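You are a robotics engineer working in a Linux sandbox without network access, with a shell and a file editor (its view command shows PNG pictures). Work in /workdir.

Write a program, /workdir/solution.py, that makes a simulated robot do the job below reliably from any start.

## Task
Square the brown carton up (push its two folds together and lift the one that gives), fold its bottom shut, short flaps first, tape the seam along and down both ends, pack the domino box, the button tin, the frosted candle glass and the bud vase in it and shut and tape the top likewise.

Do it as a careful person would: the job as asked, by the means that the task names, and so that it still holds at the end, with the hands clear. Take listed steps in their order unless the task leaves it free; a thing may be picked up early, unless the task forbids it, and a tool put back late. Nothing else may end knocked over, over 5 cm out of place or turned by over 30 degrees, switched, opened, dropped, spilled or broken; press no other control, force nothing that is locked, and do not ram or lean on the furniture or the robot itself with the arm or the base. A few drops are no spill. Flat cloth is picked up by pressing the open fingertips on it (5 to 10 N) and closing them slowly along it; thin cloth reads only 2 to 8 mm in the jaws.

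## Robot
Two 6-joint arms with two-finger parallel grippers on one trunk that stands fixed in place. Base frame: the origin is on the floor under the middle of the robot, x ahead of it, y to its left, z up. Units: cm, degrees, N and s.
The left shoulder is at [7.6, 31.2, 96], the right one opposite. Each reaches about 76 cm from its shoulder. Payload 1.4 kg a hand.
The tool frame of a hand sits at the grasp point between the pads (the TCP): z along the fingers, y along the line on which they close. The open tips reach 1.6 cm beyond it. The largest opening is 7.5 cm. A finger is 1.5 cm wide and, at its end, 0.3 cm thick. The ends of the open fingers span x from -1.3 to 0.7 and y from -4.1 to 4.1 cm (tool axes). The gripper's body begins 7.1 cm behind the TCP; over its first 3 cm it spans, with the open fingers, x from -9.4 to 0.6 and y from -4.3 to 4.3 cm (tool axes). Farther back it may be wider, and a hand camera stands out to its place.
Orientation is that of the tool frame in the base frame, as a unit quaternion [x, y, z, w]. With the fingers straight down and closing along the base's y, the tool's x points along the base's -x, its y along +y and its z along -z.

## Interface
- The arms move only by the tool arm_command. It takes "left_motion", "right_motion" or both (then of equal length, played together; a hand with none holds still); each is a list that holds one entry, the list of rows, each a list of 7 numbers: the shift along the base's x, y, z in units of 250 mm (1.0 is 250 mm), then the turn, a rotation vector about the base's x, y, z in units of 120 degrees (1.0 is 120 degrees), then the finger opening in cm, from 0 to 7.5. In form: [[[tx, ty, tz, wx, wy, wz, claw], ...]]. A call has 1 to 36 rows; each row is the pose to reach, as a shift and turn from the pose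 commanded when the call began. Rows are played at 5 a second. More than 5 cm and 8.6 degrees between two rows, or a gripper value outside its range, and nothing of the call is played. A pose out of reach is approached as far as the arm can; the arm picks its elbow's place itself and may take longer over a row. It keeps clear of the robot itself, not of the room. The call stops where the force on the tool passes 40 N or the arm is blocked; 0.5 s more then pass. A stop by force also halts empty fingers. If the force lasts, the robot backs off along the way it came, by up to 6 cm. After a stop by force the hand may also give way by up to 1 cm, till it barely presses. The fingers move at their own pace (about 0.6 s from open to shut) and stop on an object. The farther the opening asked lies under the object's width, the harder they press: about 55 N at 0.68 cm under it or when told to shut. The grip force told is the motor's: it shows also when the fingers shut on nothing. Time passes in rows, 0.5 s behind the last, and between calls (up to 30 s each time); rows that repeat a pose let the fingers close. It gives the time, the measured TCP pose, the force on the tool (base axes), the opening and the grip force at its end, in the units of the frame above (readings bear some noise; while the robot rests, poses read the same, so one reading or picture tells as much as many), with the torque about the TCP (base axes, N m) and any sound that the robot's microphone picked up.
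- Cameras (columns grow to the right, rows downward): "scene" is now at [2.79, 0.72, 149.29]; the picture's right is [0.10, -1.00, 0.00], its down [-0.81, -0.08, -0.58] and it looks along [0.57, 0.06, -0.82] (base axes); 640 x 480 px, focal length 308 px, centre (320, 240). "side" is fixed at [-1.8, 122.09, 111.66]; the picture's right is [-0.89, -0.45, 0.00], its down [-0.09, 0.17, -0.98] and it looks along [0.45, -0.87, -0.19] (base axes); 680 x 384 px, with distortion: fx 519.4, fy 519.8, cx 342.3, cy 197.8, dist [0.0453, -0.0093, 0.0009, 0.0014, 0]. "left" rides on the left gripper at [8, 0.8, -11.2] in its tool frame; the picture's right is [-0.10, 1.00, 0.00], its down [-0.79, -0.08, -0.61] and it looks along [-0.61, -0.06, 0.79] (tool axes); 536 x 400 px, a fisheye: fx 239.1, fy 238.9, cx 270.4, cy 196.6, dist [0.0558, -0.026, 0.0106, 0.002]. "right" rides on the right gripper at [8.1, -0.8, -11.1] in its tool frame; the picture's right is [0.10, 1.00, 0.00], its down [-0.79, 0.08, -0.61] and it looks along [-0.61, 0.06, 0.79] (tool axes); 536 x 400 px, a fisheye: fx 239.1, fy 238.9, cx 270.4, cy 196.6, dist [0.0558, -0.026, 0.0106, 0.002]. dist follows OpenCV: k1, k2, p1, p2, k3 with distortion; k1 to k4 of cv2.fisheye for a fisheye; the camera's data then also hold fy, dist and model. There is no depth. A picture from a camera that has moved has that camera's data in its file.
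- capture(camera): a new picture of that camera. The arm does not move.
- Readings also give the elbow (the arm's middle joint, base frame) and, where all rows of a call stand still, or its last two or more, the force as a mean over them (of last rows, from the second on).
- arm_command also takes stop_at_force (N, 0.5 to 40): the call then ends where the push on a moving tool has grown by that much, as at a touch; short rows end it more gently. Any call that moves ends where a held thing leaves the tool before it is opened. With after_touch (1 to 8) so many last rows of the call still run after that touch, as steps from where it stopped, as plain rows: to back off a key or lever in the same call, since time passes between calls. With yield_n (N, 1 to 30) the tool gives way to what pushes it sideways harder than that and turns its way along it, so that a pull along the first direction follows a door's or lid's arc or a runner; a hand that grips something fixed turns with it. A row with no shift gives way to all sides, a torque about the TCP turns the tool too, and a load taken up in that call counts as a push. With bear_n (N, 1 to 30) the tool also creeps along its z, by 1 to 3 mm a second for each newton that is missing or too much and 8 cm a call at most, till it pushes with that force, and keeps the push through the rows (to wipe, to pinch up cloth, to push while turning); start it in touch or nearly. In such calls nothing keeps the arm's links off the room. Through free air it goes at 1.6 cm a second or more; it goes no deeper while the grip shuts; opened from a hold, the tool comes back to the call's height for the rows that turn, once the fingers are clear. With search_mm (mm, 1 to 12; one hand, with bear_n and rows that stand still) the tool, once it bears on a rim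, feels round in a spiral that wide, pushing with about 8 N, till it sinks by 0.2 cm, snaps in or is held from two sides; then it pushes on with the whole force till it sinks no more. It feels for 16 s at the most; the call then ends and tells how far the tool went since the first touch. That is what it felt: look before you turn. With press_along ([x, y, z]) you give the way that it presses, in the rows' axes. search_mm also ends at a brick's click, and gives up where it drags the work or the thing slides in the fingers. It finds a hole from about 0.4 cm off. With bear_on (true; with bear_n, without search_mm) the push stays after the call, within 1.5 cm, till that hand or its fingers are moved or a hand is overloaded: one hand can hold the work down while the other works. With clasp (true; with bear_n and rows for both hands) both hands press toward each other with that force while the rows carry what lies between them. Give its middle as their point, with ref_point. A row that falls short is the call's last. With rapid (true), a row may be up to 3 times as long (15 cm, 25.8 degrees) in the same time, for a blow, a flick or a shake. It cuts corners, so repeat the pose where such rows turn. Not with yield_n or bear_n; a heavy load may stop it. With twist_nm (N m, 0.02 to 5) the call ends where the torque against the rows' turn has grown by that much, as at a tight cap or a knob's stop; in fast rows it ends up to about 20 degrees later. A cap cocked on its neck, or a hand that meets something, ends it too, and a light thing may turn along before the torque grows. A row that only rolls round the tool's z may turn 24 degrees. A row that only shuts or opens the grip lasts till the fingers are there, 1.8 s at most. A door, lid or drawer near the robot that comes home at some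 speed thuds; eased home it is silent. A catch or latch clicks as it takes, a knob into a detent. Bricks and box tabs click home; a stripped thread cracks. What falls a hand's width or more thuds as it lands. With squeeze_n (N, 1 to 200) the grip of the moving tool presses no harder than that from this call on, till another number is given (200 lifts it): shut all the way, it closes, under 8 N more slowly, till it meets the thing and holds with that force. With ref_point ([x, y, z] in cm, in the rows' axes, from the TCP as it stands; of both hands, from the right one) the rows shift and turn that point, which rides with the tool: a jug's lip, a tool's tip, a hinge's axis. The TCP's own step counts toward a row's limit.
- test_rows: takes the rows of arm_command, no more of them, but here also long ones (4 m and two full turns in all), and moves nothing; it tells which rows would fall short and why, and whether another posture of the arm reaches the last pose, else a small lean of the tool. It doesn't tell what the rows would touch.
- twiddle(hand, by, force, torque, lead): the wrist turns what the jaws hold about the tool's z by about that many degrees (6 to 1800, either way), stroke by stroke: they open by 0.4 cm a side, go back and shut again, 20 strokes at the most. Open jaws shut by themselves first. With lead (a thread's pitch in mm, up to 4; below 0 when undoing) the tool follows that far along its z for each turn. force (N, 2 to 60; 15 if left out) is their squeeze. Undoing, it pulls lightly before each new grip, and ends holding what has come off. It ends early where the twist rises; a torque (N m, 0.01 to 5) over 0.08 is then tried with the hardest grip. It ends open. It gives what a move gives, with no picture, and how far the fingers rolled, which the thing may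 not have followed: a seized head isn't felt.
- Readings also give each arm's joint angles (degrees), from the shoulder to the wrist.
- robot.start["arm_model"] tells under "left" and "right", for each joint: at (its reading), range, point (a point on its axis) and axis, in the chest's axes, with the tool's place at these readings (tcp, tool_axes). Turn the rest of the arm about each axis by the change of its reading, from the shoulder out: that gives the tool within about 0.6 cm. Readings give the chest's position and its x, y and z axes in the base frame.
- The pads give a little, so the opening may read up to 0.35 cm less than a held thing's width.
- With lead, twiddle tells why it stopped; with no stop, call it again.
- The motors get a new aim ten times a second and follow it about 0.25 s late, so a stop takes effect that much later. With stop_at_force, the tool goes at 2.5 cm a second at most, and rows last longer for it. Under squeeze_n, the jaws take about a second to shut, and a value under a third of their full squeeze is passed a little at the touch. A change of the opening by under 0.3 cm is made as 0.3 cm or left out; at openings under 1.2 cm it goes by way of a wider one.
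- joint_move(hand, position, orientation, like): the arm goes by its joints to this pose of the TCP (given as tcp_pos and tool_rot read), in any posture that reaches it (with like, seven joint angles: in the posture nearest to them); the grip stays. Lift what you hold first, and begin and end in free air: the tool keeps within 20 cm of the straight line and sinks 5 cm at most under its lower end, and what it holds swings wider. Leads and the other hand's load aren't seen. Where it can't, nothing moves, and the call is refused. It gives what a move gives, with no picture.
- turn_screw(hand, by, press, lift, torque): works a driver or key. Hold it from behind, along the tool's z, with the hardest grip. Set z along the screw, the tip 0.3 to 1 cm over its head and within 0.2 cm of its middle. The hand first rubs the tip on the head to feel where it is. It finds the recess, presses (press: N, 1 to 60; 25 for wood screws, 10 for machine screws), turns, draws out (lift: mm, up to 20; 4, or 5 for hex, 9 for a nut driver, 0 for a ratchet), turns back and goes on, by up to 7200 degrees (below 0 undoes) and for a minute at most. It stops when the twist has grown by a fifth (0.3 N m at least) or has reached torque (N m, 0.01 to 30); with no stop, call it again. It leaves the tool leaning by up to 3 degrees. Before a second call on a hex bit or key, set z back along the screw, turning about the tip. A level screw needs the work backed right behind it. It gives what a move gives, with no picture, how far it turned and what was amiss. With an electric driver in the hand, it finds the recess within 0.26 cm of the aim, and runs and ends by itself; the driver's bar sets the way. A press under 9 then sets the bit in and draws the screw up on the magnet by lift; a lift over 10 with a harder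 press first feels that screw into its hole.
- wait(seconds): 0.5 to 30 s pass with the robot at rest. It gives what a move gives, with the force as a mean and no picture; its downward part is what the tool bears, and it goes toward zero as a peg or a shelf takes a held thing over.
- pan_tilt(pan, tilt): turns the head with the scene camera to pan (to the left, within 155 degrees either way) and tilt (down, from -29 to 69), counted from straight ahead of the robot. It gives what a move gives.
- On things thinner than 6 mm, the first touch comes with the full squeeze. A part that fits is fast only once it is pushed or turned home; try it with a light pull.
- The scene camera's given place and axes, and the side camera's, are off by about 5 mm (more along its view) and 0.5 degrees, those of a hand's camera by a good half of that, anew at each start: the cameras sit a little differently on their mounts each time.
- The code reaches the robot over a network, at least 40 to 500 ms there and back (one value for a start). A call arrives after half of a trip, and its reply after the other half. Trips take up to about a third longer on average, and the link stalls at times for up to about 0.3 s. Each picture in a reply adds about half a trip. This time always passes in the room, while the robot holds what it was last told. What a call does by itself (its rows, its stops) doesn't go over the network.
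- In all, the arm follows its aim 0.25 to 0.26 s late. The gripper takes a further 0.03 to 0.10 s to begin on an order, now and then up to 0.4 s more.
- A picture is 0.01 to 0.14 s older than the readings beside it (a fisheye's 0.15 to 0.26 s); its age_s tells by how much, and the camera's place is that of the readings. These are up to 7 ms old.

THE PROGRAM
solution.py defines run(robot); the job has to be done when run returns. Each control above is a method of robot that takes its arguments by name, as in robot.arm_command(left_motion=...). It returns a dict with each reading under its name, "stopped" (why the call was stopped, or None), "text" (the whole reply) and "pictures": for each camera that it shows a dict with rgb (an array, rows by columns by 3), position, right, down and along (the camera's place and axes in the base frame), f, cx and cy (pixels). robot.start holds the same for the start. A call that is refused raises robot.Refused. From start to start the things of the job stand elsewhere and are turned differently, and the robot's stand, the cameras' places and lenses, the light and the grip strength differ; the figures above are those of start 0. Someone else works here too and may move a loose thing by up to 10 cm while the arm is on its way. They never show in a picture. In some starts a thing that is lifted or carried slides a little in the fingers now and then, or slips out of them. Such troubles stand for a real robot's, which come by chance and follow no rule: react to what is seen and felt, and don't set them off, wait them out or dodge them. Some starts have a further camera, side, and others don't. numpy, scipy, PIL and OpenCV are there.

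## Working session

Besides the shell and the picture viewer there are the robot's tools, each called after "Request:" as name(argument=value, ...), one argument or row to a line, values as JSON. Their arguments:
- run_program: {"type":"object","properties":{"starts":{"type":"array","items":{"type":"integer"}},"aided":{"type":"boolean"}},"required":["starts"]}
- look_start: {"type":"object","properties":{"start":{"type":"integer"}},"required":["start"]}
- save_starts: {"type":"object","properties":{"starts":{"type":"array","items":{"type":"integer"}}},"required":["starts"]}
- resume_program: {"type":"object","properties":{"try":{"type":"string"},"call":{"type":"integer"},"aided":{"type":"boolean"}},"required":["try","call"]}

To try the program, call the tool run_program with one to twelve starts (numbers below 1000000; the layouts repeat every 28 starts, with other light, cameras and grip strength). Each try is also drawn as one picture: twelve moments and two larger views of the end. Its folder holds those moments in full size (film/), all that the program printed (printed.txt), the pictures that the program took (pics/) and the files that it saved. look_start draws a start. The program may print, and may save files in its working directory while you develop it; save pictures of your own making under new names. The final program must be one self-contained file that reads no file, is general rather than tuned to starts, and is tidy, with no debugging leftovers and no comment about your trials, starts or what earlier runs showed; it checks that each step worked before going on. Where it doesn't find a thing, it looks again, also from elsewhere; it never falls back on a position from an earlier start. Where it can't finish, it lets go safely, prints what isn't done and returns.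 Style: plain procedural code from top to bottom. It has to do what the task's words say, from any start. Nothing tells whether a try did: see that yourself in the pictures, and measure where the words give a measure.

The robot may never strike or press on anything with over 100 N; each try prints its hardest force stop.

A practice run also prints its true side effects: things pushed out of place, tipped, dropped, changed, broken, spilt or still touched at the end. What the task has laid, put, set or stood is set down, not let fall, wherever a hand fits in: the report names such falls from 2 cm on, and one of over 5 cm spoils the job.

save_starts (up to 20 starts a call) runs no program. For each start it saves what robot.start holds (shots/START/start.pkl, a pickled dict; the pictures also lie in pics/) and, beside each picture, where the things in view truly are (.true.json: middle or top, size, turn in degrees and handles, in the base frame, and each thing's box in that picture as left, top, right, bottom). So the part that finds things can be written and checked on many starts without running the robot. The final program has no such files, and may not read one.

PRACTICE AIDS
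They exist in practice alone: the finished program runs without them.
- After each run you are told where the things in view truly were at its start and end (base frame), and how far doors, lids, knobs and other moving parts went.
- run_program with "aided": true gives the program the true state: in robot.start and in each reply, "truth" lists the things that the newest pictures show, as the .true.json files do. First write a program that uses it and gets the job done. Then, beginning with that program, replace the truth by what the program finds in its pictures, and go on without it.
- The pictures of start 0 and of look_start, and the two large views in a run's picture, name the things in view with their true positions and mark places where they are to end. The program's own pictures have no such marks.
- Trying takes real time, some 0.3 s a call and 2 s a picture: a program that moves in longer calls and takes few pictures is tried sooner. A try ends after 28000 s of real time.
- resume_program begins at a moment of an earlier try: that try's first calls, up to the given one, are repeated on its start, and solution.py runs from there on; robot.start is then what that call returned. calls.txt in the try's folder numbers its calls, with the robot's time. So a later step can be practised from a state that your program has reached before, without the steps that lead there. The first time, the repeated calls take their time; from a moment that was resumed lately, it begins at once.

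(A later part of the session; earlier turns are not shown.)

```bash
cd /workdir && cat src/30_world.py src/32_vision.py
```

```text
# ---------------------------------------------------------------- what stands on the table

SIZE = {
    'domino box': (11.0, 5.0, 3.4), 'button tin': (8.5, 5.2, 3.4), 'frosted candle glass': (5.4, 5.4, 6.4),
    'bud vase': (4.8, 4.8, 7.2), 'tape gun': (30.7, 12.5, 5.8), 'tall shaker': (7.6, 3.9, 9.5),
    'short shaker': (6.0, 3.9, 5.5), 'leaflet': (1.0, 42.0, 29.7),
}
WORLD = {}      # for each thing that has been found: its middle and its turn
EDGES = {}      # the table's near, right and left edge
PACKED = []     # the things that are in the carton
PLACES = {}     # where the carton is to be for each kind of work
CARTON = {}     # how the carton was last seen
GUESSES = []    # how it may have become since

# How the carton's axes (across, along, toward the end being worked on) lie in each of its stances.
LYING = np.column_stack([Z, Y, -X])
STANDING = np.eye(3)
ON_END = np.column_stack([-Y, Z, -X])
FLAT = 88.7     # the shear of the flat carton
TAPING = 79.0   # the carton's turn for taping, at which the gun's arm reaches both ends and passes the other arm


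def block_of(name, place=None):
    """The middle, axes and half sizes of a block round a thing, where it stands or at another place."""
    (middle, turn), size = place or WORLD[name], vec(*SIZE[name])
    axes = rot(Z, turn) @ rot(Y, 30 * (name == 'leaflet'))
    return vec(*middle[:2], TABLE) + axes[:, 2] * size[2] / 2, axes, size / 2


def side_wall():
    """The room's wall that runs along the table's right edge, as a block."""
    return vec(50, EDGES['right'] - 11.5, 100), np.eye(3), vec(80, 10, 100)


def is_round(name):
    return SIZE[name][0] == SIZE[name][1]


def inside_table(p):
    return np.min([p[0] - EDGES['near'], p[1] - EDGES['right'], EDGES['left'] - p[1]], axis=0)


# ---------------------------------------------------------------- seeing

# Redness and blueness against the table's green, the least and the most brightness, and the spread of the hue.
COLOURS = {
    'card': (0.415, -0.12, -2.0, 1.2, 0.05), 'red': (1.1, 0.0, -1.5, 1.0, 0.15), 'blue': (-0.1, 0.55, -1.5, 0.8, 0.2),
    'orange': (0.65, -0.52, -1.2, 0.8, 0.13), 'grey': (0.19, 0.17, -0.45, 1.0, 0.04), 'beige': (0.21, 0.07, -0.2, 0.7, 0.04),
    'white': (0.24, 0.12, 0.55, 2.0, 0.08),
}
GREEN = {}      # the table's colour in each camera
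OFFSET = np.zeros(3)    # what is to be added to places seen by the scene camera to get the arms' places


def project(pic, points):
    """The pixels at which a picture shows these points."""
    x, y, z = np.moveaxis((points - pic['position']) @ pic['axes'], -1, 0)
    if pic.get('model') == 'fisheye':
        r = np.hypot(x, y) + 1e-9
        a = np.minimum(np.arctan2(r, z), 1.6)
        scale = a * np.polyval([*pic['dist'][3::-1], 1], a * a) / r
    else:
        scale = 1 / np.maximum(z, 1e-3)
    return np.stack([pic['cx'] + pic['f'] * x * scale, pic['cy'] + pic['f'] * y * scale], -1)


def read_picture(camera, pic):
    """Adds to a picture each pixel's redness, blueness and brightness against the table's."""
    logs = np.log(cv2.GaussianBlur(pic['rgb'].astype(np.float32), (0, 0), 0.7) + 4)
    red, green, blue = np.moveaxis(logs, -1, 0)
    table = (red - green < -0.08) & (np.abs(blue - green + 0.15) < 0.2) & (green > 3.5)
    if table.sum() > 4000 or camera not in GREEN:
        GREEN[camera] = np.median(logs[table], axis=0) if table.any() else np.log(vec(76, 92, 79))
    red, green, blue = np.moveaxis(logs - GREEN[camera].astype(np.float32), -1, 0)
    return dict(pic, tints=np.dstack([red - green, blue - green, (red + green + blue) / 3, np.ones_like(red)]),
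                cx=pic['cx'] - 0.5, cy=pic['cy'] - 0.5,
                axes=np.column_stack([pic['right'], pic['down'], pic['along']]),
                position=vec(*pic['position']) + OFFSET * (camera == 'scene'))


def picture(camera):
    return read_picture(camera, call('capture', camera=camera)['pictures'][camera])


def likeness(tints, colour):
    """For each pixel: 1 where it has the colour, -1 where it shows the table, 0 where it shows something else."""
    u, v, dim, bright, spread = COLOURS[colour]
    redness, blueness, light, free = np.moveaxis(tints, -1, 0)
    part = (redness * u + blueness * v) / (u * u + v * v)
    astray = np.hypot(redness - np.clip(part, -0.3, 1.35) * u, blueness - np.clip(part, -0.3, 1.35) * v)
    fits = np.clip(2 - astray / np.maximum(spread * part, 0.06), 0, 1) * np.where(part < 0.5, light < 0.4, (light > dim) & (light < bright))
    return np.clip(4 * part - 2, -1, 1) * fits * free


def from_above(pic, image, level, step=1.0):
    """The image laid on a level over the table, with the place of each of its cells."""
    places = np.stack([*np.mgrid[14:100:step, -78:64:step], np.full(np.mgrid[14:100:step, -78:64:step][0].shape, level)], -1)
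    pixels = project(pic, places).astype(np.float32)
    return cv2.remap(image.astype(np.float32), pixels[..., 0], pixels[..., 1], cv2.INTER_LINEAR), places


def zoomed(pic, points, margin, size):
    """The part of a picture that shows these points and a margin around them, enlarged to a given size."""
    pixels = project(pic, np.vstack([points + margin * way for way in (X, -X, Y, -Y)]))
    low, high = np.maximum(pixels.min(0), -50), np.minimum(pixels.max(0), 700)
    scale = size / max((high - low).max(), 10)
    shape = np.maximum((high - low) * scale, 4).astype(int)
    tints = cv2.warpAffine(pic['tints'], np.column_stack([np.eye(2), -low]) * scale, tuple(shape.tolist()))
    return dict(pic, tints=tints, f=pic['f'] * scale, cx=(pic['cx'] - low[0]) * scale, cy=(pic['cy'] - low[1]) * scale)


def paint(pic, parts):
    """An image that holds in each pixel the number of the last of these convex parts that covers it."""
    labels = np.zeros(pic['tints'].shape[:2], np.uint8)
    for number, points in enumerate(parts, 1):
        hull = cv2.convexHull(np.clip(project(pic, points) * 16, -1e6, 1e6).astype(np.int32))
        cv2.fillConvexPoly(labels, hull, number, shift=4)
    return labels


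def climb(worth, start, steps, rounds=4):
    """Changes numbers by ever smaller steps for as long as their worth grows."""
    best, value = np.array(start, float), worth(start)
    for level in range(rounds):
        for _ in range(8):
            before = value
            for change in np.diag(steps)[np.nonzero(steps)] / 2 ** level:
                for trial in (best + change, best - change):
                    new = worth(trial)
                    if new > value:
                        best, value = trial, new
                        break
            if value == before:
                break
    return best, value


def brick(size, middle):
    return np.array(list(itertools.product((-0.5, 0.5), repeat=3))) * size + middle


def rounded(*rings, middle=(0, 0)):
    """Points on level rings (radius, height)."""
    return np.array([(middle[0] + r * cos(a), middle[1] + r * sin(a), z) for r, z in rings for a in range(0, 360, 20)])


def shape_of(name):
    """The coloured convex parts of a thing, as it stands on the table."""
    length, width, height = SIZE[name]
    if name == 'tape gun':
        return [('red', brick((12.6, 2.0, 3.6), (-9.0, -1.75, 2.9))), ('orange', rounded((5.3, 0.6), (5.3, 5.4), middle=(3.5, 0.8))),
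                ('red', rounded((3.4, 5.6), middle=(3.5, 0.8)))]
    if name == 'bud vase':
        return [('orange', rounded((1.7, 0), (2.4, 1.5), (2.4, 3.0), (1.3, 5.0))), ('orange', rounded((1.2, 5.0), (1.4, 7.1)))]
    if name == 'frosted candle glass':
        return [('grey', rounded((2.2, 0.6), (2.75, 6.6)))]
    if name == 'leaflet':
        return [('white', brick((0, width, height), (0, 0, height / 2)) @ rot(Y, 30).T)]
    if 'shaker' in name:
        return [('beige', np.vstack([rounded((1.6, 0.3), (2.2, height - 0.4), middle=(end * (length / 2 - 1.7), 0)) for end in (1, -1)]))]
    return [('red' if name == 'domino box' else 'blue', brick(SIZE[name], (0, 0, height / 2)))]


def placed(shape, x, y, turn):
    return [points @ rot(Z, turn).T + vec(x, y, TABLE) for _, points in shape]


def parts_of(name):
    return placed(shape_of(name), *WORLD[name][0][:2], WORLD[name][1]) if name in WORLD else []


def spill(like, inside):
    """How much of a colour shows just outside an outline."""
    rim = ndimage.binary_dilation(inside, iterations=8) & ~ndimage.binary_dilation(inside, iterations=3)
    return np.maximum(like, 0)[rim].sum() / max(rim.sum(), 1)


def fit_thing(pic, name, place, reach=4.0):
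    """Fits a thing's outline near a place. Gives how well it shows there (1 at best), and its place."""
    shape = shape_of(name)
    start = vec(*place[0][:2], place[1])
    view = zoomed(pic, np.vstack(placed(shape, *start)), reach, 150)
    maps = [likeness(view['tints'], colour) for colour, _ in shape]

    def worth(numbers):
        labels = paint(view, placed(shape, *numbers))
        return sum(like[labels == number].sum() for number, like in enumerate(maps, 1))
    steps = vec(1.6, 1.6, 0 if is_round(name) else 12)
    best, value = climb(worth, start, steps, 5)
    inside = paint(view, placed(shape, *best)) > 0
    area = max(view['tints'][inside, 3].sum(), 0.6 * inside.sum(), 200)
    return value / area - spill(np.max(maps, axis=0), inside), (best[:2], best[2])


def find_thing(pic, name):
    """Tries the likeliest spots on the table for a thing. Gives how well it shows at the best one, and its place."""
    colour, points = shape_of(name)[name == 'tape gun']
    middle = points.mean(0)
    like, places = from_above(pic, likeness(pic['tints'], colour), TABLE + middle[2])
    blur = min(SIZE[name][1] / 3, 8)
    blobs = ndimage.gaussian_filter(np.maximum(like, 0), blur) - ndimage.gaussian_filter(np.maximum(like, 0), 2 * blur)
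    peaks = (blobs == ndimage.maximum_filter(blobs, 5)) & (inside_table(np.moveaxis(places, -1, 0)) > -1)
    turns = [0] if is_round(name) or name == 'leaflet' else range(0, 360 if name == 'tape gun' else 180, 45)
    found = [fit_thing(pic, name, WORLD[name])] if name in WORLD else []
    if not found or found[0][0] < 0.65:
        for spot in places[peaks][np.argsort(-blobs[peaks])[:3]]:
            found += [fit_thing(pic, name, (spot - rot(Z, turn) @ middle, turn), reach=6) for turn in turns]
    return max(found, key=lambda one: one[0], default=(0, None))


def claim(pic, parts):
    """Marks the pixels of something that has been found, so that they count for nothing else."""
    pic['tints'][ndimage.binary_dilation(paint(pic, parts) > 0), 3] = 0


def find_edges(pic):
    green, places = from_above(pic, np.hypot(pic['tints'][..., 0], pic['tints'][..., 1]) < 0.1, TABLE, 0.5)
    top = places[ndimage.binary_opening(green > 0.5, iterations=2)]
    if len(top) < 4000:
        raise Trouble('the table is not to be seen')
    EDGES.update(near=np.percentile(top[:, 0], 0.3), right=np.percentile(top[:, 1], 0.2), left=np.percentile(top[:, 1], 99.8))


def carton_panels(numbers):
    """The corners of the carton's walls and flaps, and its middle, for x, y, turn, shear and four flap angles."""
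    x, y, turn, shear, *flaps = numbers
    across, along = 7.67 * vec(cos(shear), sin(shear), 0), 11.17 * Y
    panels = []
    for middle, half, height, angle in zip((across, -across, along, -along), (along, along, across, across), (5.1, 5.1, 4.7, 4.7), flaps):
        out = unit(np.cross(half, Z))
        out *= np.sign(out @ middle)
        middle, narrow = middle + 0.17 * out, half - 0.2 * unit(half)
        low, high = middle - height * Z, middle + height * Z
        rim = high + 7.5 * (cos(angle) * Z - sin(angle) * out)
        foot = low - 7.5 * (out if CARTON['shut'] else Z)
        panels += [(low - half, low + half, high + half, high - half), (high - narrow, high + narrow, rim + narrow, rim - narrow),
                   (low - narrow, low + narrow, foot + narrow, foot - narrow)]
    panels = np.array(panels) @ (rot(Z, turn) @ CARTON['stance']).T
    mid = vec(x, y, TABLE - panels[..., 2].min())
    return panels + mid, mid


def carton_numbers():
    return vec(*CARTON['mid'][:2], CARTON['turn'], CARTON['shear'], *CARTON['flaps'])


def fit_carton(pic, start):
    """Fits the carton's outline and the edges between its panels.

    Gives how much of the picture that explains, how well it shows (1 at best), and its numbers."""
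    view = zoomed(pic, carton_panels(start)[0].reshape(-1, 3), 6, 260)
    card, tape = likeness(view['tints'], 'card'), likeness(view['tints'], 'orange')
    like = np.where(tape > 0, np.maximum(tape, card), card)
    behind = paint(view, parts_of('leaflet')) > 0
    like[behind] -= np.maximum(likeness(view['tints'], 'white'), 0)[behind] + 0.2 * (like[behind] <= 0)
    weight, light = np.maximum(card, 0), np.clip(view['tints'][..., 2], -0.3, 0.7)
    layers = [(like - 6 * weight * light ** 2).ravel(), weight.ravel(), (weight * light).ravel()]

    def labels(numbers):
        panels = carton_panels(numbers)[0]
        middles = panels.mean(1)
        return paint(view, panels[np.argsort(middles[:, 2] - np.linalg.norm(middles - pic['position'], axis=1))])

    def worth(numbers):
        each = labels(numbers).ravel()
        gain, area, total = (np.bincount(each, layer, 13)[1:] for layer in layers)
        unlikely = 5 * np.abs((numbers - start)[3:]).sum() + 50 * np.maximum(numbers[4:] - 98, 0).sum()
        return gain.sum() + 6 * (total ** 2 / (area + 1e-3)).sum() - unlikely
    locked = abs(CARTON['shear']) > 80 or CARTON['shut'] or max(CARTON['flaps'][2:]) > 70
    best = climb(worth, start, vec(2, 2, 6, 0, 0, 0, 0, 0), 2)[0]
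    best, value = climb(worth, best, vec(1, 1, 3, 0 if locked else 6, *[12 * CARTON['stance'][2, 2]] * 4), 5)
    inside = labels(best) > 0
    shows = like[inside].sum() / max(np.abs(like[inside]).sum(), 0.7 * inside.sum(), 200) - 2 * spill(like * ~behind, inside)
    return value * (pic['f'] / view['f']) ** 2, shows, best


def keep_carton(numbers):
    panels, mid = carton_panels(numbers)
    CARTON.update(mid=mid, turn=numbers[2], shear=numbers[3], flaps=list(numbers[4:]))
    corners = (panels.reshape(-1, 3) - mid) @ rot(Z, numbers[2])
    WORLD['carton'] = (mid + rot(Z, numbers[2]) @ (corners.max(0) + corners.min(0)) / 2, numbers[2])
    SIZE['carton'] = tuple(np.ptp(corners, axis=0))
    return mid, rot(Z, numbers[2])


def expect(**changes):
    """Notes what the next step is to make of the carton."""
    GUESSES.append(dict(GUESSES[-1] if GUESSES else CARTON, **changes))


def see_carton():
    """Looks whether the carton is as it was or as expected, if need be farther around. Gives its middle and its axes."""
    pic, guesses, fits = picture('scene'), GUESSES + [dict(CARTON)], []
    for off in sorted(itertools.product((0, -7, 7), (0, -7, 7), (0, -25, 25)), key=np.count_nonzero):
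        for guess in guesses:
            CARTON.update(guess)
            fits.append((*fit_carton(pic, carton_numbers() + vec(*off, 0, 0, 0, 0, 0)), guess))
        _, shows, numbers, guess = max(fits, key=lambda fit: fit[0])
        if shows > 0.85:
            break
    if shows < 0.65:
        CARTON.update(guesses[-1])
        raise Trouble('the carton is not to be made out')
    CARTON.update(guess)
    GUESSES.clear()
    return keep_carton(numbers)


def find_flat(pic):
    """Finds the flat carton. Its bottom flaps are those that leave the short wall on the left in the upper layer."""
    like, places = from_above(pic, likeness(pic['tints'], 'card'), TABLE + 0.7, 0.5)
    patches = ndimage.label(ndimage.binary_opening(like > 0.3, iterations=3) & (inside_table(np.moveaxis(places, -1, 0)) > -2)
                            & (places[..., 0] < EDGES['near'] + 60))[0]
    if not patches.any():
        return False
    middle, size, turn = cv2.minAreaRect(places[patches == np.bincount(patches.ravel())[1:].argmax() + 1][:, :2].astype(np.float32))
    CARTON.update(stance=LYING, shut=False, shear=-FLAT, flaps=[0, 0, 0, 0])
    _, shows, best = fit_carton(pic, vec(*middle, wrap(turn + 90 * (size[0] > size[1]), 180), -FLAT, 0, 0, 0, 0))
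    mid, A = keep_carton(best)
    spots = mid + 0.3 * Z + np.arange(-11, 11.1, 0.5)[:, None, None] * A[:, 0] + np.arange(-6, 6.01, 0.1)[:, None] * A[:, 1]
    pixels = project(pic, spots).astype(np.float32)
    light = cv2.remap(pic['tints'][..., 2], pixels[..., 0], pixels[..., 1], cv2.INTER_LINEAR).mean(0)
    groove = (light[:-14] + light[14:]) / 2 - light[7:-7]
    if groove[:40].max() > groove[-40:].max():
        keep_carton(best + vec(0, 0, wrap(best[2] + 180) - best[2], 0, 0, 0, 0, 0))
    print('flat', shows, groove[:40].max() * 100, groove[-40:].max() * 100)
    if shows < 0.7:
        CARTON.clear()
    return bool(CARTON)


def look():
    """Finds all that stands on the table. Gives the names of the things that show well."""
    pic, shown = picture('scene'), []
    if not PLACES or not EDGES:
        find_edges(pic)
    for name in ('leaflet', 'carton', 'tape gun', 'tall shaker', 'short shaker', 'bud vase', 'button tin', 'domino box', 'frosted candle glass'):
        if name == 'carton':
            if CARTON or find_flat(pic):
                claim(pic, carton_panels(carton_numbers())[0])
                shown.append(name)
        elif name not in PACKED:
            shows, place = find_thing(pic, name)
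            if shows > (0.33 if name in ('leaflet', 'domino box') else 0.45):
                WORLD[name] = (place[0], 0 if is_round(name) else place[1])
                claim(pic, parts_of(name))
                shown.append(name)
    return shown


def look_for(*names):
    """Looks till these things show well, also with the head turned and the hands drawn farther back."""
    for pan, out in ((0, 0), (15, 7), (-15, 7)):
        if out:
            move(**{hand: (vec(30 - out, 42 * SIDE[hand], 108), leaning(X, 10), AIM[hand][2]) for hand in SIDE})
            call('pan_tilt', pan=pan, tilt=55)
        missing = set(names) - set(look())
        if out:
            call('pan_tilt', pan=0, tilt=55)
        if not missing:
            return
    raise Trouble('not found: ' + ', '.join(missing))


def finger_astray(pic, hand):
    """How far the scene camera sees the tip of a hand's nearer finger from where the arm's readings put it."""
    p, R = pose(hand)
    side, half = -np.sign(R[0, 1]), opening(hand) / 2
    edge = ((0.6, 0.8, 0.3), (-0.8, 0.8, 0.3), (-2.3, -0.8, 0.75), (-7.0, -5.6, 2.0), (0.6, -5.6, 2.0))
    finger = p + np.array([(x, side * (half + y), z) for x, z, thick in edge for y in (0, thick)]) @ R.T
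    window = p + R @ vec(0, side * half, 0.8) + rounded((2.4, 0))
    view = zoomed(pic, window, 3, 200)
    redness, blueness, light, _ = np.moveaxis(view['tints'], -1, 0)
    dim = np.min([(-0.17 - light) * 6, (blueness + 0.06) * 25, (redness - 0.07) * 25], axis=0)
    grey = np.clip(np.maximum((blueness - 0.08) * 15, dim), -1, 1)

    def worth(off):
        near, inside = (paint(view, [part + vec(*off, 0)]) > 0 for part in (window, finger))
        return (grey[near & inside].sum() - np.maximum(grey, 0)[near & ~inside].sum()) / max((near & inside).sum(), 50)
    return max((climb(worth, start, vec(0.5, 0.5)) for start in itertools.product((-1.2, 0, 1.2), (-1, 0, 1))), key=lambda found: found[1])


def calibrate():
    """Shows the scene camera both hands' fingertips, to learn how far off it sees things."""
    middle = vec(*PLACES['folding'], TABLE + 13)
    ways = {hand: tips_at(hand, middle + 8 * SIDE[hand] * Y, leaning(-SIDE[hand] * Y, 42), 5) for hand in SIDE}
    move(**{hand: swing(hand, (ways[hand][0] + 9 * Z, *ways[hand][1:])) + [ways[hand]] for hand in SIDE})
    pic = picture('scene')
    found = [off for off, shows in (finger_astray(pic, hand) for hand in SIDE) if shows > 0.5]
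    print('calibrate', *[finger_astray(pic, hand) for hand in SIDE])
    OFFSET[:2] -= np.sum(found, axis=0) / (len(found) + 0.3)
    move(**{hand: shifted(hand, 9 * Z) for hand in SIDE})
    rest('left', 'right')
```

```bash
cd /workdir && cat src/35_hands.py src/40_carton.py
```

```text
# ---------------------------------------------------------------- taking things and setting them down

# How each thing is gripped for packing: the height, the lean, and for each hand that can do it how far beyond the
# thing's middle it grips and where in the carton (across, along) it then has room to go down.
THINGS = {
    'domino box': dict(height=2.4, lean=24, hands=dict(left=(1.8, 3.9, -4.2), right=(3.9, 3.9, 3.0))),
    'button tin': dict(height=2.4, lean=20, hands=dict(left=(2.0, -3.8, -3.7), right=(3.0, -3.8, 2.6))),
    'bud vase': dict(height=6.5, lean=48, hands=dict(right=(0.4, 2.7, 9.3))),
    'frosted candle glass': dict(height=4.6, lean=45, hands=dict(right=(0.0, -2.7, 7.8))),
}
# The width that the fingers read, their squeeze, the weight, and how far ahead of the thing's middle that bears.
HANDLING = {
    'domino box': (4.85, 30, 1.8, 0), 'button tin': (5.05, 30, 1.0, 0), 'bud vase': (2.55, 30, 1.0, 0),
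    'frosted candle glass': (5.25, 30, 1.0, 0), 'tape gun': (2.1, 200, 5.5, 3),
}
CARRY = 101.0
TRIED = {}      # where each thing lay when a hand last went for it
MISSED = []     # the things that the fingers have shut beside since they last held one


def hover(hand, p, R, width):
    """A pose at carrying height over p, drawn in toward the shoulder as far as the arm's reach asks."""
    p = vec(*p[:2], max(CARRY, p[2]))
    inward = unit(vec(6, 30 * SIDE[hand], p[2]) - p)
    for _ in range(20):
        if joints_for(hand, p, R)[0][2] > 40:
            break
        p = p + inward
    return p, reachable(hand, p, R), width


def rise(hand, width):
    """Lifts the hand straight up, and on to carrying height."""
    p, R, _ = AIM[hand]
    move(**{hand: (p + 3 * Z, R, width)}, speed=8)
    move(**{hand: [(p + 9 * Z, reachable(hand, p + 9 * Z, R), width), hover(hand, p + 9 * Z, R, width)]}, speed=15)


def seen_aside(hand, name):
    """How far the hand's camera sees a thing off its place, square to the line of sight; None if it is not there."""
    pic = picture(hand)
    claim(pic, parts_of('leaflet'))
    shows, (middle, turn) = fit_thing(pic, name, WORLD[name], reach=5)
    off = vec(*(middle - WORLD[name][0][:2]), 0)
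    sight = unit(vec(*middle, TABLE + SIZE[name][2] / 2) - pic['position'])
    aside = unit(pose(hand)[1][:, 1] * vec(1, 1, 0))
    aside = aside * (off @ aside) if name == 'tape gun' else off - sight * (off @ sight)
    print('hand sees', name, shows * 10, off, turn - WORLD[name][1], aside)
    there = shows > 0.12 and np.linalg.norm(aside) < 2.8 and np.linalg.norm(off) < 5.5 and abs(turn - WORLD[name][1]) < 16
    return aside if there else None


def take(hand, name, p, R):
    """Takes hold of a thing, steering by the hand's camera, and deeper after a miss.

    The camera has to see the thing there, unless it has lain there since the last try."""
    (middle, turn), (width, squeeze, weight, ahead) = WORLD[name], HANDLING[name]
    before, TRIED[name] = TRIED.get(name, vec(0, 0)), middle[:2]
    over, off = vec(*p[:2], TABLE + SIZE[name][2] + 3), 0 * Z
    move(**{hand: swing(hand, hover(hand, p, R, 7.5)) + [(over + 2 * Z, R, 7.5), (over, R, 7.5)]})
    for spot in (over - 0.5 * Z, p + 0.5 * min(MISSED.count(name), 2) * R[:, 2]):
        aside = seen_aside(hand, name)
        if aside is None and np.linalg.norm(before - middle[:2]) > 1:
            raise Trouble(f'the {name} is not where it was')
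        off = off if aside is None else aside * vec(0.75, 0.75, 1.0)
        move(**{hand: (spot + off, R, 7.5)}, speed=6)
    grip(hand, 0, squeeze)
    print('width', name, opening(hand) * 10); tell(name)
    if abs(opening(hand) - width) > 0.7:
        MISSED.append(name)
        raise Trouble(f'the {name} was missed')
    MISSED.clear()
    TAKEN[hand] = AIM[hand][:2]
    LOAD[hand] = (weight, R.T @ (vec(*middle[:2], p[2]) + ahead * rot(Z, turn) @ X - p))


def let_go(hand, width):
    """Takes the push off a thing that has been set down, and opens the fingers."""
    p, R, _ = AIM[hand]
    LOAD[hand] = EMPTY
    move(**{hand: (vec(*p[:2], max(p[2], pose(hand)[0][2] - 0.3)), R, 0)})
    grip(hand, width)


def lower(hand, p, R):
    """Lowers the thing in the hand the last bit, lets go when the table bears it, and rises."""
    move(**{hand: (p + 4 * Z, R, 0)}, speed=10, turn=30)
    move(**{hand: (vec(*p[:2], min(p[2], TAKEN[hand][0][2]) - 0.3), R, 0)}, speed=4)
    let_go(hand, 7.5)
    rise(hand, 7.5)


def set_down(hand, p, R):
    move(**{hand: swing(hand, hover(hand, p, R, 0)) + [(p + 9 * Z, reachable(hand, p + 9 * Z, R), 0)]}, speed=15, turn=35)
    lower(hand, p, R)


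def withdraw():
    """After a mishap: backs both hands off, puts back what one of them still carries, and takes them out to the sides."""
    ways = {}
    for hand in SIDE:
        LOAD[hand] = LOAD[hand] if opening(hand) > 1.2 else EMPTY
        (p, R), empty = pose(hand), LOAD[hand] is EMPTY
        width, back = min(opening(hand) + 2.2, 7.5) * empty, p + 2 * Z - 2.5 * R[:, 2]
        top = hover(hand, vec(*back[:2], 104 if empty else min(p[2] + 14, 116)), R, width)
        ways[hand] = [(p, R, AIM[hand][2])] + [(p, R, width)] * 4 + [(back, R, width), (vec(*back[:2], (back[2] + top[0][2]) / 2), R, width), top]
    move(**ways, speed=10)
    for hand in SIDE:
        if LOAD[hand] is not EMPTY:
            set_down(hand, *TAKEN[hand])
    rest('left', 'right')


# ---------------------------------------------------------------- making up the carton

def drag(middle, to, spin):
    """Presses on the flat carton with both hands and slides it over the table. A hand that trails pulls harder."""
    def spot(hand, f):
        return middle + f * (to - middle) + rot(Z, (f - 0.5) * spin) @ Y * 10 * SIDE[hand] + Z

    def hand_at(hand, f, up=0.0, push=0 * Z):
        outward = spot(hand, f) - vec(6, 30 * SIDE[hand], TABLE + 1)
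        return tips_at(hand, spot(hand, f) + up * Z, leaning(unit(outward), 8), 0, push)
    move(**{hand: swing(hand, hand_at(hand, 0, 16)) for hand in SIDE})
    move(**{hand: hand_at(hand, 0, 2.5) for hand in SIDE})
    move(**{hand: hand_at(hand, 0, 0, -6 * Z) for hand in SIDE}, speed=4)
    landed = {hand: fingertips(hand) - spot(hand, 0) for hand in SIDE}
    pull = {hand: capped(spot(hand, 1) - spot(hand, 0), 3) for hand in SIDE}
    for f in (0.25, 0.5, 0.75, 1, 1, 1):
        move(**{hand: hand_at(hand, f, 0, pull[hand] - 6.5 * Z) for hand in SIDE}, speed=7)
        for hand in SIDE:
            pull[hand] = capped(pull[hand] + vec(0.9, 0.9, 0) * (spot(hand, f) + landed[hand] - fingertips(hand)), 6)
    move(**{hand: [hand_at(hand, 1, 0, -4 * Z), hand_at(hand, 1, 2), hand_at(hand, 1, 16)] for hand in SIDE}, speed=15)


def square_up(middle, A, widths):
    """Pushes the two folds together and lifts the right one, which gives.

    The lower finger of each hand rests on the table, so the opening sets the height at which the upper one meets
    its fold."""
    along = A[:, 1]
    R = {hand: A @ rot(X, -28 * SIDE[hand]) @ DOWN for hand in SIDE}
    width = dict(zip(SIDE, widths))

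    def before(hand, up):
        return tips_at(hand, middle + SIDE[hand] * (20.5 + 0.44 * width[hand]) * along + up * Z, R[hand], width[hand])

    def pushing(hand, p, push):
        return (*loaded(hand, p, R[hand], push), width[hand])

    def arc(angle):
        return right + 15 * (along * (1 - cos(angle)) + Z * sin(angle))

    def squeeze(*steps):
        move(left=[pushing('left', left, -force * along - 5 * Z) for angle, force in steps],
             right=[pushing('right', arc(angle), force * unit(left - arc(angle))) for angle, force in steps], speed=7)
        angles()
    move(**{hand: swing(hand, before(hand, 17)) for hand in SIDE})
    move(**{hand: before(hand, 2.4) for hand in SIDE})
    move(**{hand: before(hand, -0.4) for hand in SIDE}, speed=3)
    left, right = (pose(hand)[0] for hand in SIDE)
    move(left=pushing('left', left, -along - 5 * Z),
         right=[pushing('right', right + far * along, 2.5 * along - 3 * Z) for far in (0, 4.2)], speed=4)
    left, right = (vec(*pose(hand)[0][:2], p[2]) for hand, p in zip(SIDE, (left, right)))
    squeeze((0, 12), (3, 22), (10, 22), (16, 16), (24, 13))
    squeeze((32, 11), (44, 9), (56, 7), (70, 6), (84, 5))
    squeeze((70, 2), (55, 1), (42, 0))
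    move(right=[shifted('right', 4 * Z - 3 * along), shifted('right', 9 * Z - 4 * along)],
         left=[before('left', 2), before('left', 17)], speed=12)


def pinch(hand, force):
    """Shuts the fingers on one layer of card."""
    width = grip(hand, 0, force); angles()
    if not 0.12 < width < 0.55:
        raise Trouble('a flap was missed')


def flap_grip(root, A, slope, lean=54):
    """The right hand's pose on the flap that points to the robot from root and rises by slope."""
    d = A @ rot(Y, slope) @ X
    return root - 5.0 * d, frame(d * cos(lean) + A[:, 1] * sin(lean), d)


def stand_up(root, A, end):
    """Pinches the upper bottom flap of the lying carton and stands it bottom up. The hand keeps its hold.

    The wrist cannot come level with the flap, so the hand rises while it shuts and the carton tilts into its grip."""
    B, R = A @ rot(Y, 42), flap_grip(root, A, 42)[1]

    def under(ahead, up, width):
        return root + A @ vec(ahead - 7.5, 0, up) + B @ vec(2.8, 0, width / 2), R, width
    move(right=swing('right', under(-6, 9, 7.5)))
    move(right=[under(-5.5, 0.7, 7.5), under(0.3, 0.3, 7.5), under(0.3, 0.5, 4.4)], speed=7); angles()
    move(right=[under(1.5, 3.5, 3.2), under(2.7, 6.5, 2.2), under(4, 9.5, 0), under(5, 12.5, 0)], speed=8, squeeze_n=200); angles()
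    pinch('right', 200)
    move(right=[(*flap_grip(vec(*root[:2], TABLE + 22), A, 65), 0), (*flap_grip(end + vec(-5, 0, 5), np.eye(3), 90), 0),
                (*flap_grip(end + vec(-1, 0, 3), np.eye(3), 95), 0)], speed=8, turn=30); angles()
    move(right=[(*flap_grip(end + by, np.eye(3), slope), 0) for by, slope in ((vec(-1, 0, 1), 97), (-0.3 * Z, 95))], speed=4); angles()


# ---------------------------------------------------------------- folding flaps

def hinge(mid, A, side):
    """The middle of an upper flap's crease, and the way out from it."""
    return mid + A @ (side * vec(7.67, 11.17, 0)) + Z * (5.1 if side[0] else 4.7), A @ side


def astride(hand, root, out, toward, lean, width, up=5.0, roll=0.0, push=(0, 0, 0)):
    """The pose with a finger on either side of a standing flap, rolled inward about its crease."""
    Q = rot(np.cross(out, Z), roll)
    return tips_at(hand, root + up * Q[:, 2], Q @ leaning(toward, lean), width, push)


def facing(hand, root, out, inward, up, lean, sideways=0.0, down=0.0, width=4.0):
    """The pose of a hand that comes from outside a wall, with its fingertips so far inward and up from the crease."""
    return tips_at(hand, root - inward * out + up * Z, leaning(-out, lean), width, -sideways * out - down * Z)


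def on_flap(hand, root, out, angle, lean, force, width=4.0):
    """The pose with the fingertips on a flap that is folded in by angle, pushing square to it."""
    c, s, slope = cos(angle), sin(angle), max(angle, 24)
    return facing(hand, root, out, 5.7 * s - 0.5 * c, 5.7 * c + 0.5 * s, lean, force * cos(slope), force * sin(slope), width)


def push_flap(hand, root, out, angle, goal, leans, backing):
    """Pushes a flap on from an angle to the goal: harder where it holds back, farther out where the fingertips slip.

    The hand's lean goes from the first of the leans to the second; backing gives the other hand's pose for a force
    and its slope. Gives the force that was needed at the end."""
    force, slip = 3.0, 0.0
    for _ in range(24):
        ahead = angle + 12
        aim = root + slip * (Z * cos(angle) - out * sin(angle))
        move(**{hand: on_flap(hand, aim, out, ahead, np.interp(ahead, (42, 80), leans), force),
                OTHER[hand]: backing(force, max(ahead, 24))}, speed=6); angles()
        tip = fingertips(hand) - root
        angle, lever = bearing((tip[2], -tip @ out)) + 5, np.hypot(tip[2], tip @ out)
        force, slip = max(2.0, force + 0.13 * (ahead - angle)), np.clip(slip + 0.5 * (5.4 - lever), 0, 2)
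        print('    push', angle, force, lever, slip)
        if force > 15 or lever < 2.5:
            break
        if angle > goal:
            return force
    raise Trouble('a flap is stuck')


def take_far_flap(root, A, end):
    """Pinches the far flap of the carton that stands bottom up, and slides it into place. The hand keeps its hold."""
    p, R = flap_grip(root, A, 90)
    ajar = p + 1.5 * A[:, 0]
    move(right=swing('right', (ajar + 8 * Z, R, 7.5)))
    move(right=[(ajar, R, 7.5), (p, R, 3)], speed=7)
    pinch('right', 200)
    move(right=(*flap_grip(end, np.eye(3), 95), 0), speed=6, turn=25)


def bend_walls(mid, shear):
    """With the right hand still on the far flap: takes the near one, and bends the walls over so that they stay open.

    The left hand goes in at the flap's middle, where the tube is wide, and opens it as it slides toward the corner."""
    def holds(shear, force=0.0, width=0.0, along=6.0, lean=42, up=4.5):
        across, push = 7.67 * rot(Z, shear) @ X, force * rot(Z, shear) @ Y
        return dict(left=astride('left', mid - across + vec(0, along, 5.1), -X, -Y, lean, width, up, push=-push),
                    right=(*loaded('right', *flap_grip(mid + across + 4.9 * Z, np.eye(3), 96), push), 0))

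    def go(*steps, **how):
        move(**{hand: [holds(*step)[hand] for step in steps] for hand in SIDE}, **how); angles()
    move(left=swing('left', holds(shear, 0, 7.5, -0.5, 25, 11)['left']))
    go((shear, 0, 7.5, -0.5, 25), speed=8)
    go((max(shear, -48), 0, 2.6, 0, 25), (-32, 0, 1.6, 4, 36), (-28, 0, 1.6), speed=6)
    pinch('left', 200)
    go((-25, 2), (-10, 3), (10, 4), (28, 5), (45, 5), speed=5)
    go((30, 2), (15, 0), (0, 0), speed=5)
    grip('left', 5)
    move(left=holds(0, 0, 5, up=12)['left'], speed=10); angles()


def fold_first(mid, angle):
    """With the right hand still on the far flap: sets the walls square, and folds the left flap, which keeps them so.

    A flap that still stands is first rolled in between the long ones in a pinch. Then it is pushed near the held
    corner. If it jams, the right hand rocks the tube to and fro through its square shape."""
    sway = itertools.cycle((-1, 1))

    def anchor(slope, push=0.0):
        return (*loaded('right', *flap_grip(mid + vec(7.67, 0, 4.9), np.eye(3), slope), push * vec(-0.4, 0.5, 0)), 0)
    root, out = hinge(mid, np.eye(3), Y)
    if angle < 16:
        flap = ('left', root + 2.8 * X, out, X, 50)
        ajar = ('left', root + 2.8 * X + (1 - 3.75 * sin(angle)) * out, out, X, 50, 7.5)
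        move(left=swing('left', astride(*ajar, up=12)), right=anchor(99))
        move(left=astride(*ajar), speed=10)
        move(left=[astride(*flap, 4), astride(*flap, 2)], speed=4)
        pinch('left', 40)
        for roll in (16, 26, 35, 43):
            move(left=astride(*flap, 0, roll=roll), speed=6, turn=25); angles()
            if np.linalg.norm(rotvec(pose('left')[1] @ AIM['left'][1].T)) > 4.5:
                break
        move(left=[astride(*flap, width, up, 0.45 * roll) for width, up in ((0, 5), (4, 5), (4, 12))], speed=8); angles()
    corner = root + 2.8 * X
    move(left=swing('left', facing('left', corner, out, -1, 11, 42)) + [facing('left', corner, out, -1, 5.8, 42)], right=anchor(97))
    push_flap('left', corner, out, 8, 72, (43, 43), lambda force, _: anchor(97, force * next(sway) if force > 4.5 else 0))
    move(left=[on_flap('left', corner, out, 35, 42, 0), facing('left', corner, out, 1, 10, 40)], right=anchor(97), speed=10); angles()
    crease_down(mid - 2 * X, np.eye(3), left=135)
    grip('right', 4)
    move(right=shifted('right', vec(0, -5, 6)), speed=12)


def fold(hand, mid, A, side, lean=42):
    """Pushes a flap over with one hand while the other, at this lean, backs the opposite wall.

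    Till the crease has given, the hand is kept upright, so that its sloping side bears on the flap's rim."""
    other, (root, out), wall = OTHER[hand], hinge(mid, A, side), hinge(mid, A, -side)

    def backing(force, slope=0.0):
        return facing(other, *wall, -0.5, -1.2, lean, force * cos(slope), width=6)
    above, beside = facing(other, *wall, -4.5, 11, lean, width=6), facing(other, *wall, -3, -1.2, lean, width=6)
    move(**{hand: swing(hand, facing(hand, root, out, -6, 11, 25)), other: swing(other, above)})
    move(**{hand: facing(hand, root, out, -5.5, 5.6, 16), other: beside})
    move(**{hand: on_flap(hand, root, out, -20, 11, 0), other: backing(0.5)}, speed=6)
    force = push_flap(hand, root, out, -20, 68, (10, 37), backing)
    move(**{hand: on_flap(hand, root - 0.4 * out, out, 92, 38, max(8, force + 2.5)), other: backing(0.5)}, speed=6); angles()
    move(**{hand: [on_flap(hand, root, out, 50, 45, 0), facing(hand, root, out, -2, 11, 45)], other: [beside, above]}, speed=12)
    angles()


def crease_down(mid, A, **depths):
    """Each of the named hands bends the half folded short flap on its side so far down; bent far, it stays level."""
    flaps = {hand: (hand, *hinge(mid, A, SIDE[hand] * Y)) for hand in depths}
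    down = ((35, 42, 0), (60, 40, 1), (80, 38, 3), (97, 36, 4), (115, 32, 4), (135, 26, 4))
    move(**{hand: swing(hand, facing(*flaps[hand], 1, 10, 40)) for hand in depths})
    move(**{hand: [on_flap(*flaps[hand], *step) for step in down if step[0] <= depths[hand]] for hand in depths}, speed=6); angles()
    for hand in depths:
        if depths[hand] > 135:
            move(**{hand: [on_flap(*flaps[hand], *step) for step in ((152, 15, 4), (depths[hand], 9, 4))]}, speed=6); angles()
            move(**{hand: [on_flap(*flaps[hand], *step) for step in ((152, 15, 1), (130, 27, 1))]}, speed=10)
    move(**{hand: [on_flap(*flaps[hand], *step, 0) for step in ((min(depths[hand] * 0.8, 110), 32), (75, 36), (40, 40))]
            + [facing(*flaps[hand], -4, 12, 40)] for hand in depths}, speed=12); angles()


def turn_carton(mid, A, to, B):
    """Pinches the near long flap with the left hand, and slides and turns the carton over the table."""
    def on_way(f, width, up=5.0):
        Q = turned(f * rotvec(B @ A.T)) @ A
        root, out = hinge(mid + f * (to - mid), Q, -X)
        return astride('left', root + 4 * Q[:, 1], out, -Q[:, 1], 42, width, up)
    move(left=swing('left', on_way(0, 7, 11)))
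    move(left=on_way(0, 7, 4), speed=8)
    pinch('left', 40)
    move(left=[on_way(f, 0, 4.2) for f in (0.25, 0.5, 0.75, 1)], speed=8, turn=25); angles()
    grip('left', 5); angles()
    move(left=on_way(1, 5, 12), speed=10)


def spread_long(mid, A):
    """Bends both long flaps outward, because one that leans in bars the short flaps."""
    flaps = {}
    for hand, s in SIDE.items():
        root, out = hinge(mid, A, -s * X)
        flaps[hand] = (hand, root + 4.5 * s * A[:, 1], out, -s * A[:, 1], 42)

    def go(*steps, **how):
        move(**{hand: [astride(*flaps[hand], *step) for step in steps] for hand in SIDE}, **how); angles()
    move(**{hand: swing(hand, astride(*flaps[hand], 7, 11)) for hand in SIDE})
    go((7, 4), speed=8)
    for hand in SIDE:
        pinch(hand, 200)
    go((0, 4, -12), (0, 4, -24), (0, 4, -24), speed=6, turn=25)
    go((0, 4, -6), (5, 4, -6), (5, 4, -6), (5, 12, 0), speed=8)


def catch_short(mid, A, angle):
    """Keeps both short flaps down under the left hand's sloping edge, and rolls the far flap in over them from an angle."""
    root, out = hinge(mid, A, X)
    flap = ('right', root - 7.5 * A[:, 1], out, A[:, 1], 62)
    R, edge = frame(-rot(Z, min(-18, bearing(A[:, 0]) - 6)) @ Y * sin(42) - Z * cos(42), Z), vec(-5.1, 0, -2.2)

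    def bridge(along, up, down=0.0):
        return (*loaded('left', mid + A @ vec(-3.5, along, 4.7 + up) - R @ edge, R, -down * Z, edge), 0)

    def roll(to):
        move(right=astride(*flap, 0, 4.5, to, push=-3 * Z - 2 * out), speed=6, turn=25); angles()
        if np.linalg.norm(rotvec(pose('right')[1] @ AIM['right'][1].T)) > 20:
            raise Trouble('the far flap is stuck')
    move(left=swing('left', bridge(1, 12)), right=swing('right', astride(*flap, 7, 11, angle)))
    move(left=[bridge(1, 4.8), bridge(0, 2, 3), bridge(0, -0.7, 5)], right=astride(*flap, 7, 4.5, angle), speed=6); angles()
    pinch('right', 200)
    roll(24)
    roll(42)
    move(left=[bridge(0, 3), bridge(3, 13)], speed=8); angles()
    roll(55)
    roll(66)
    move(right=[astride(*flap, 0, 4.5, 36), astride(*flap, 3, 4.5, 34), astride(*flap, 3, 12, 25)], speed=8); angles()
```

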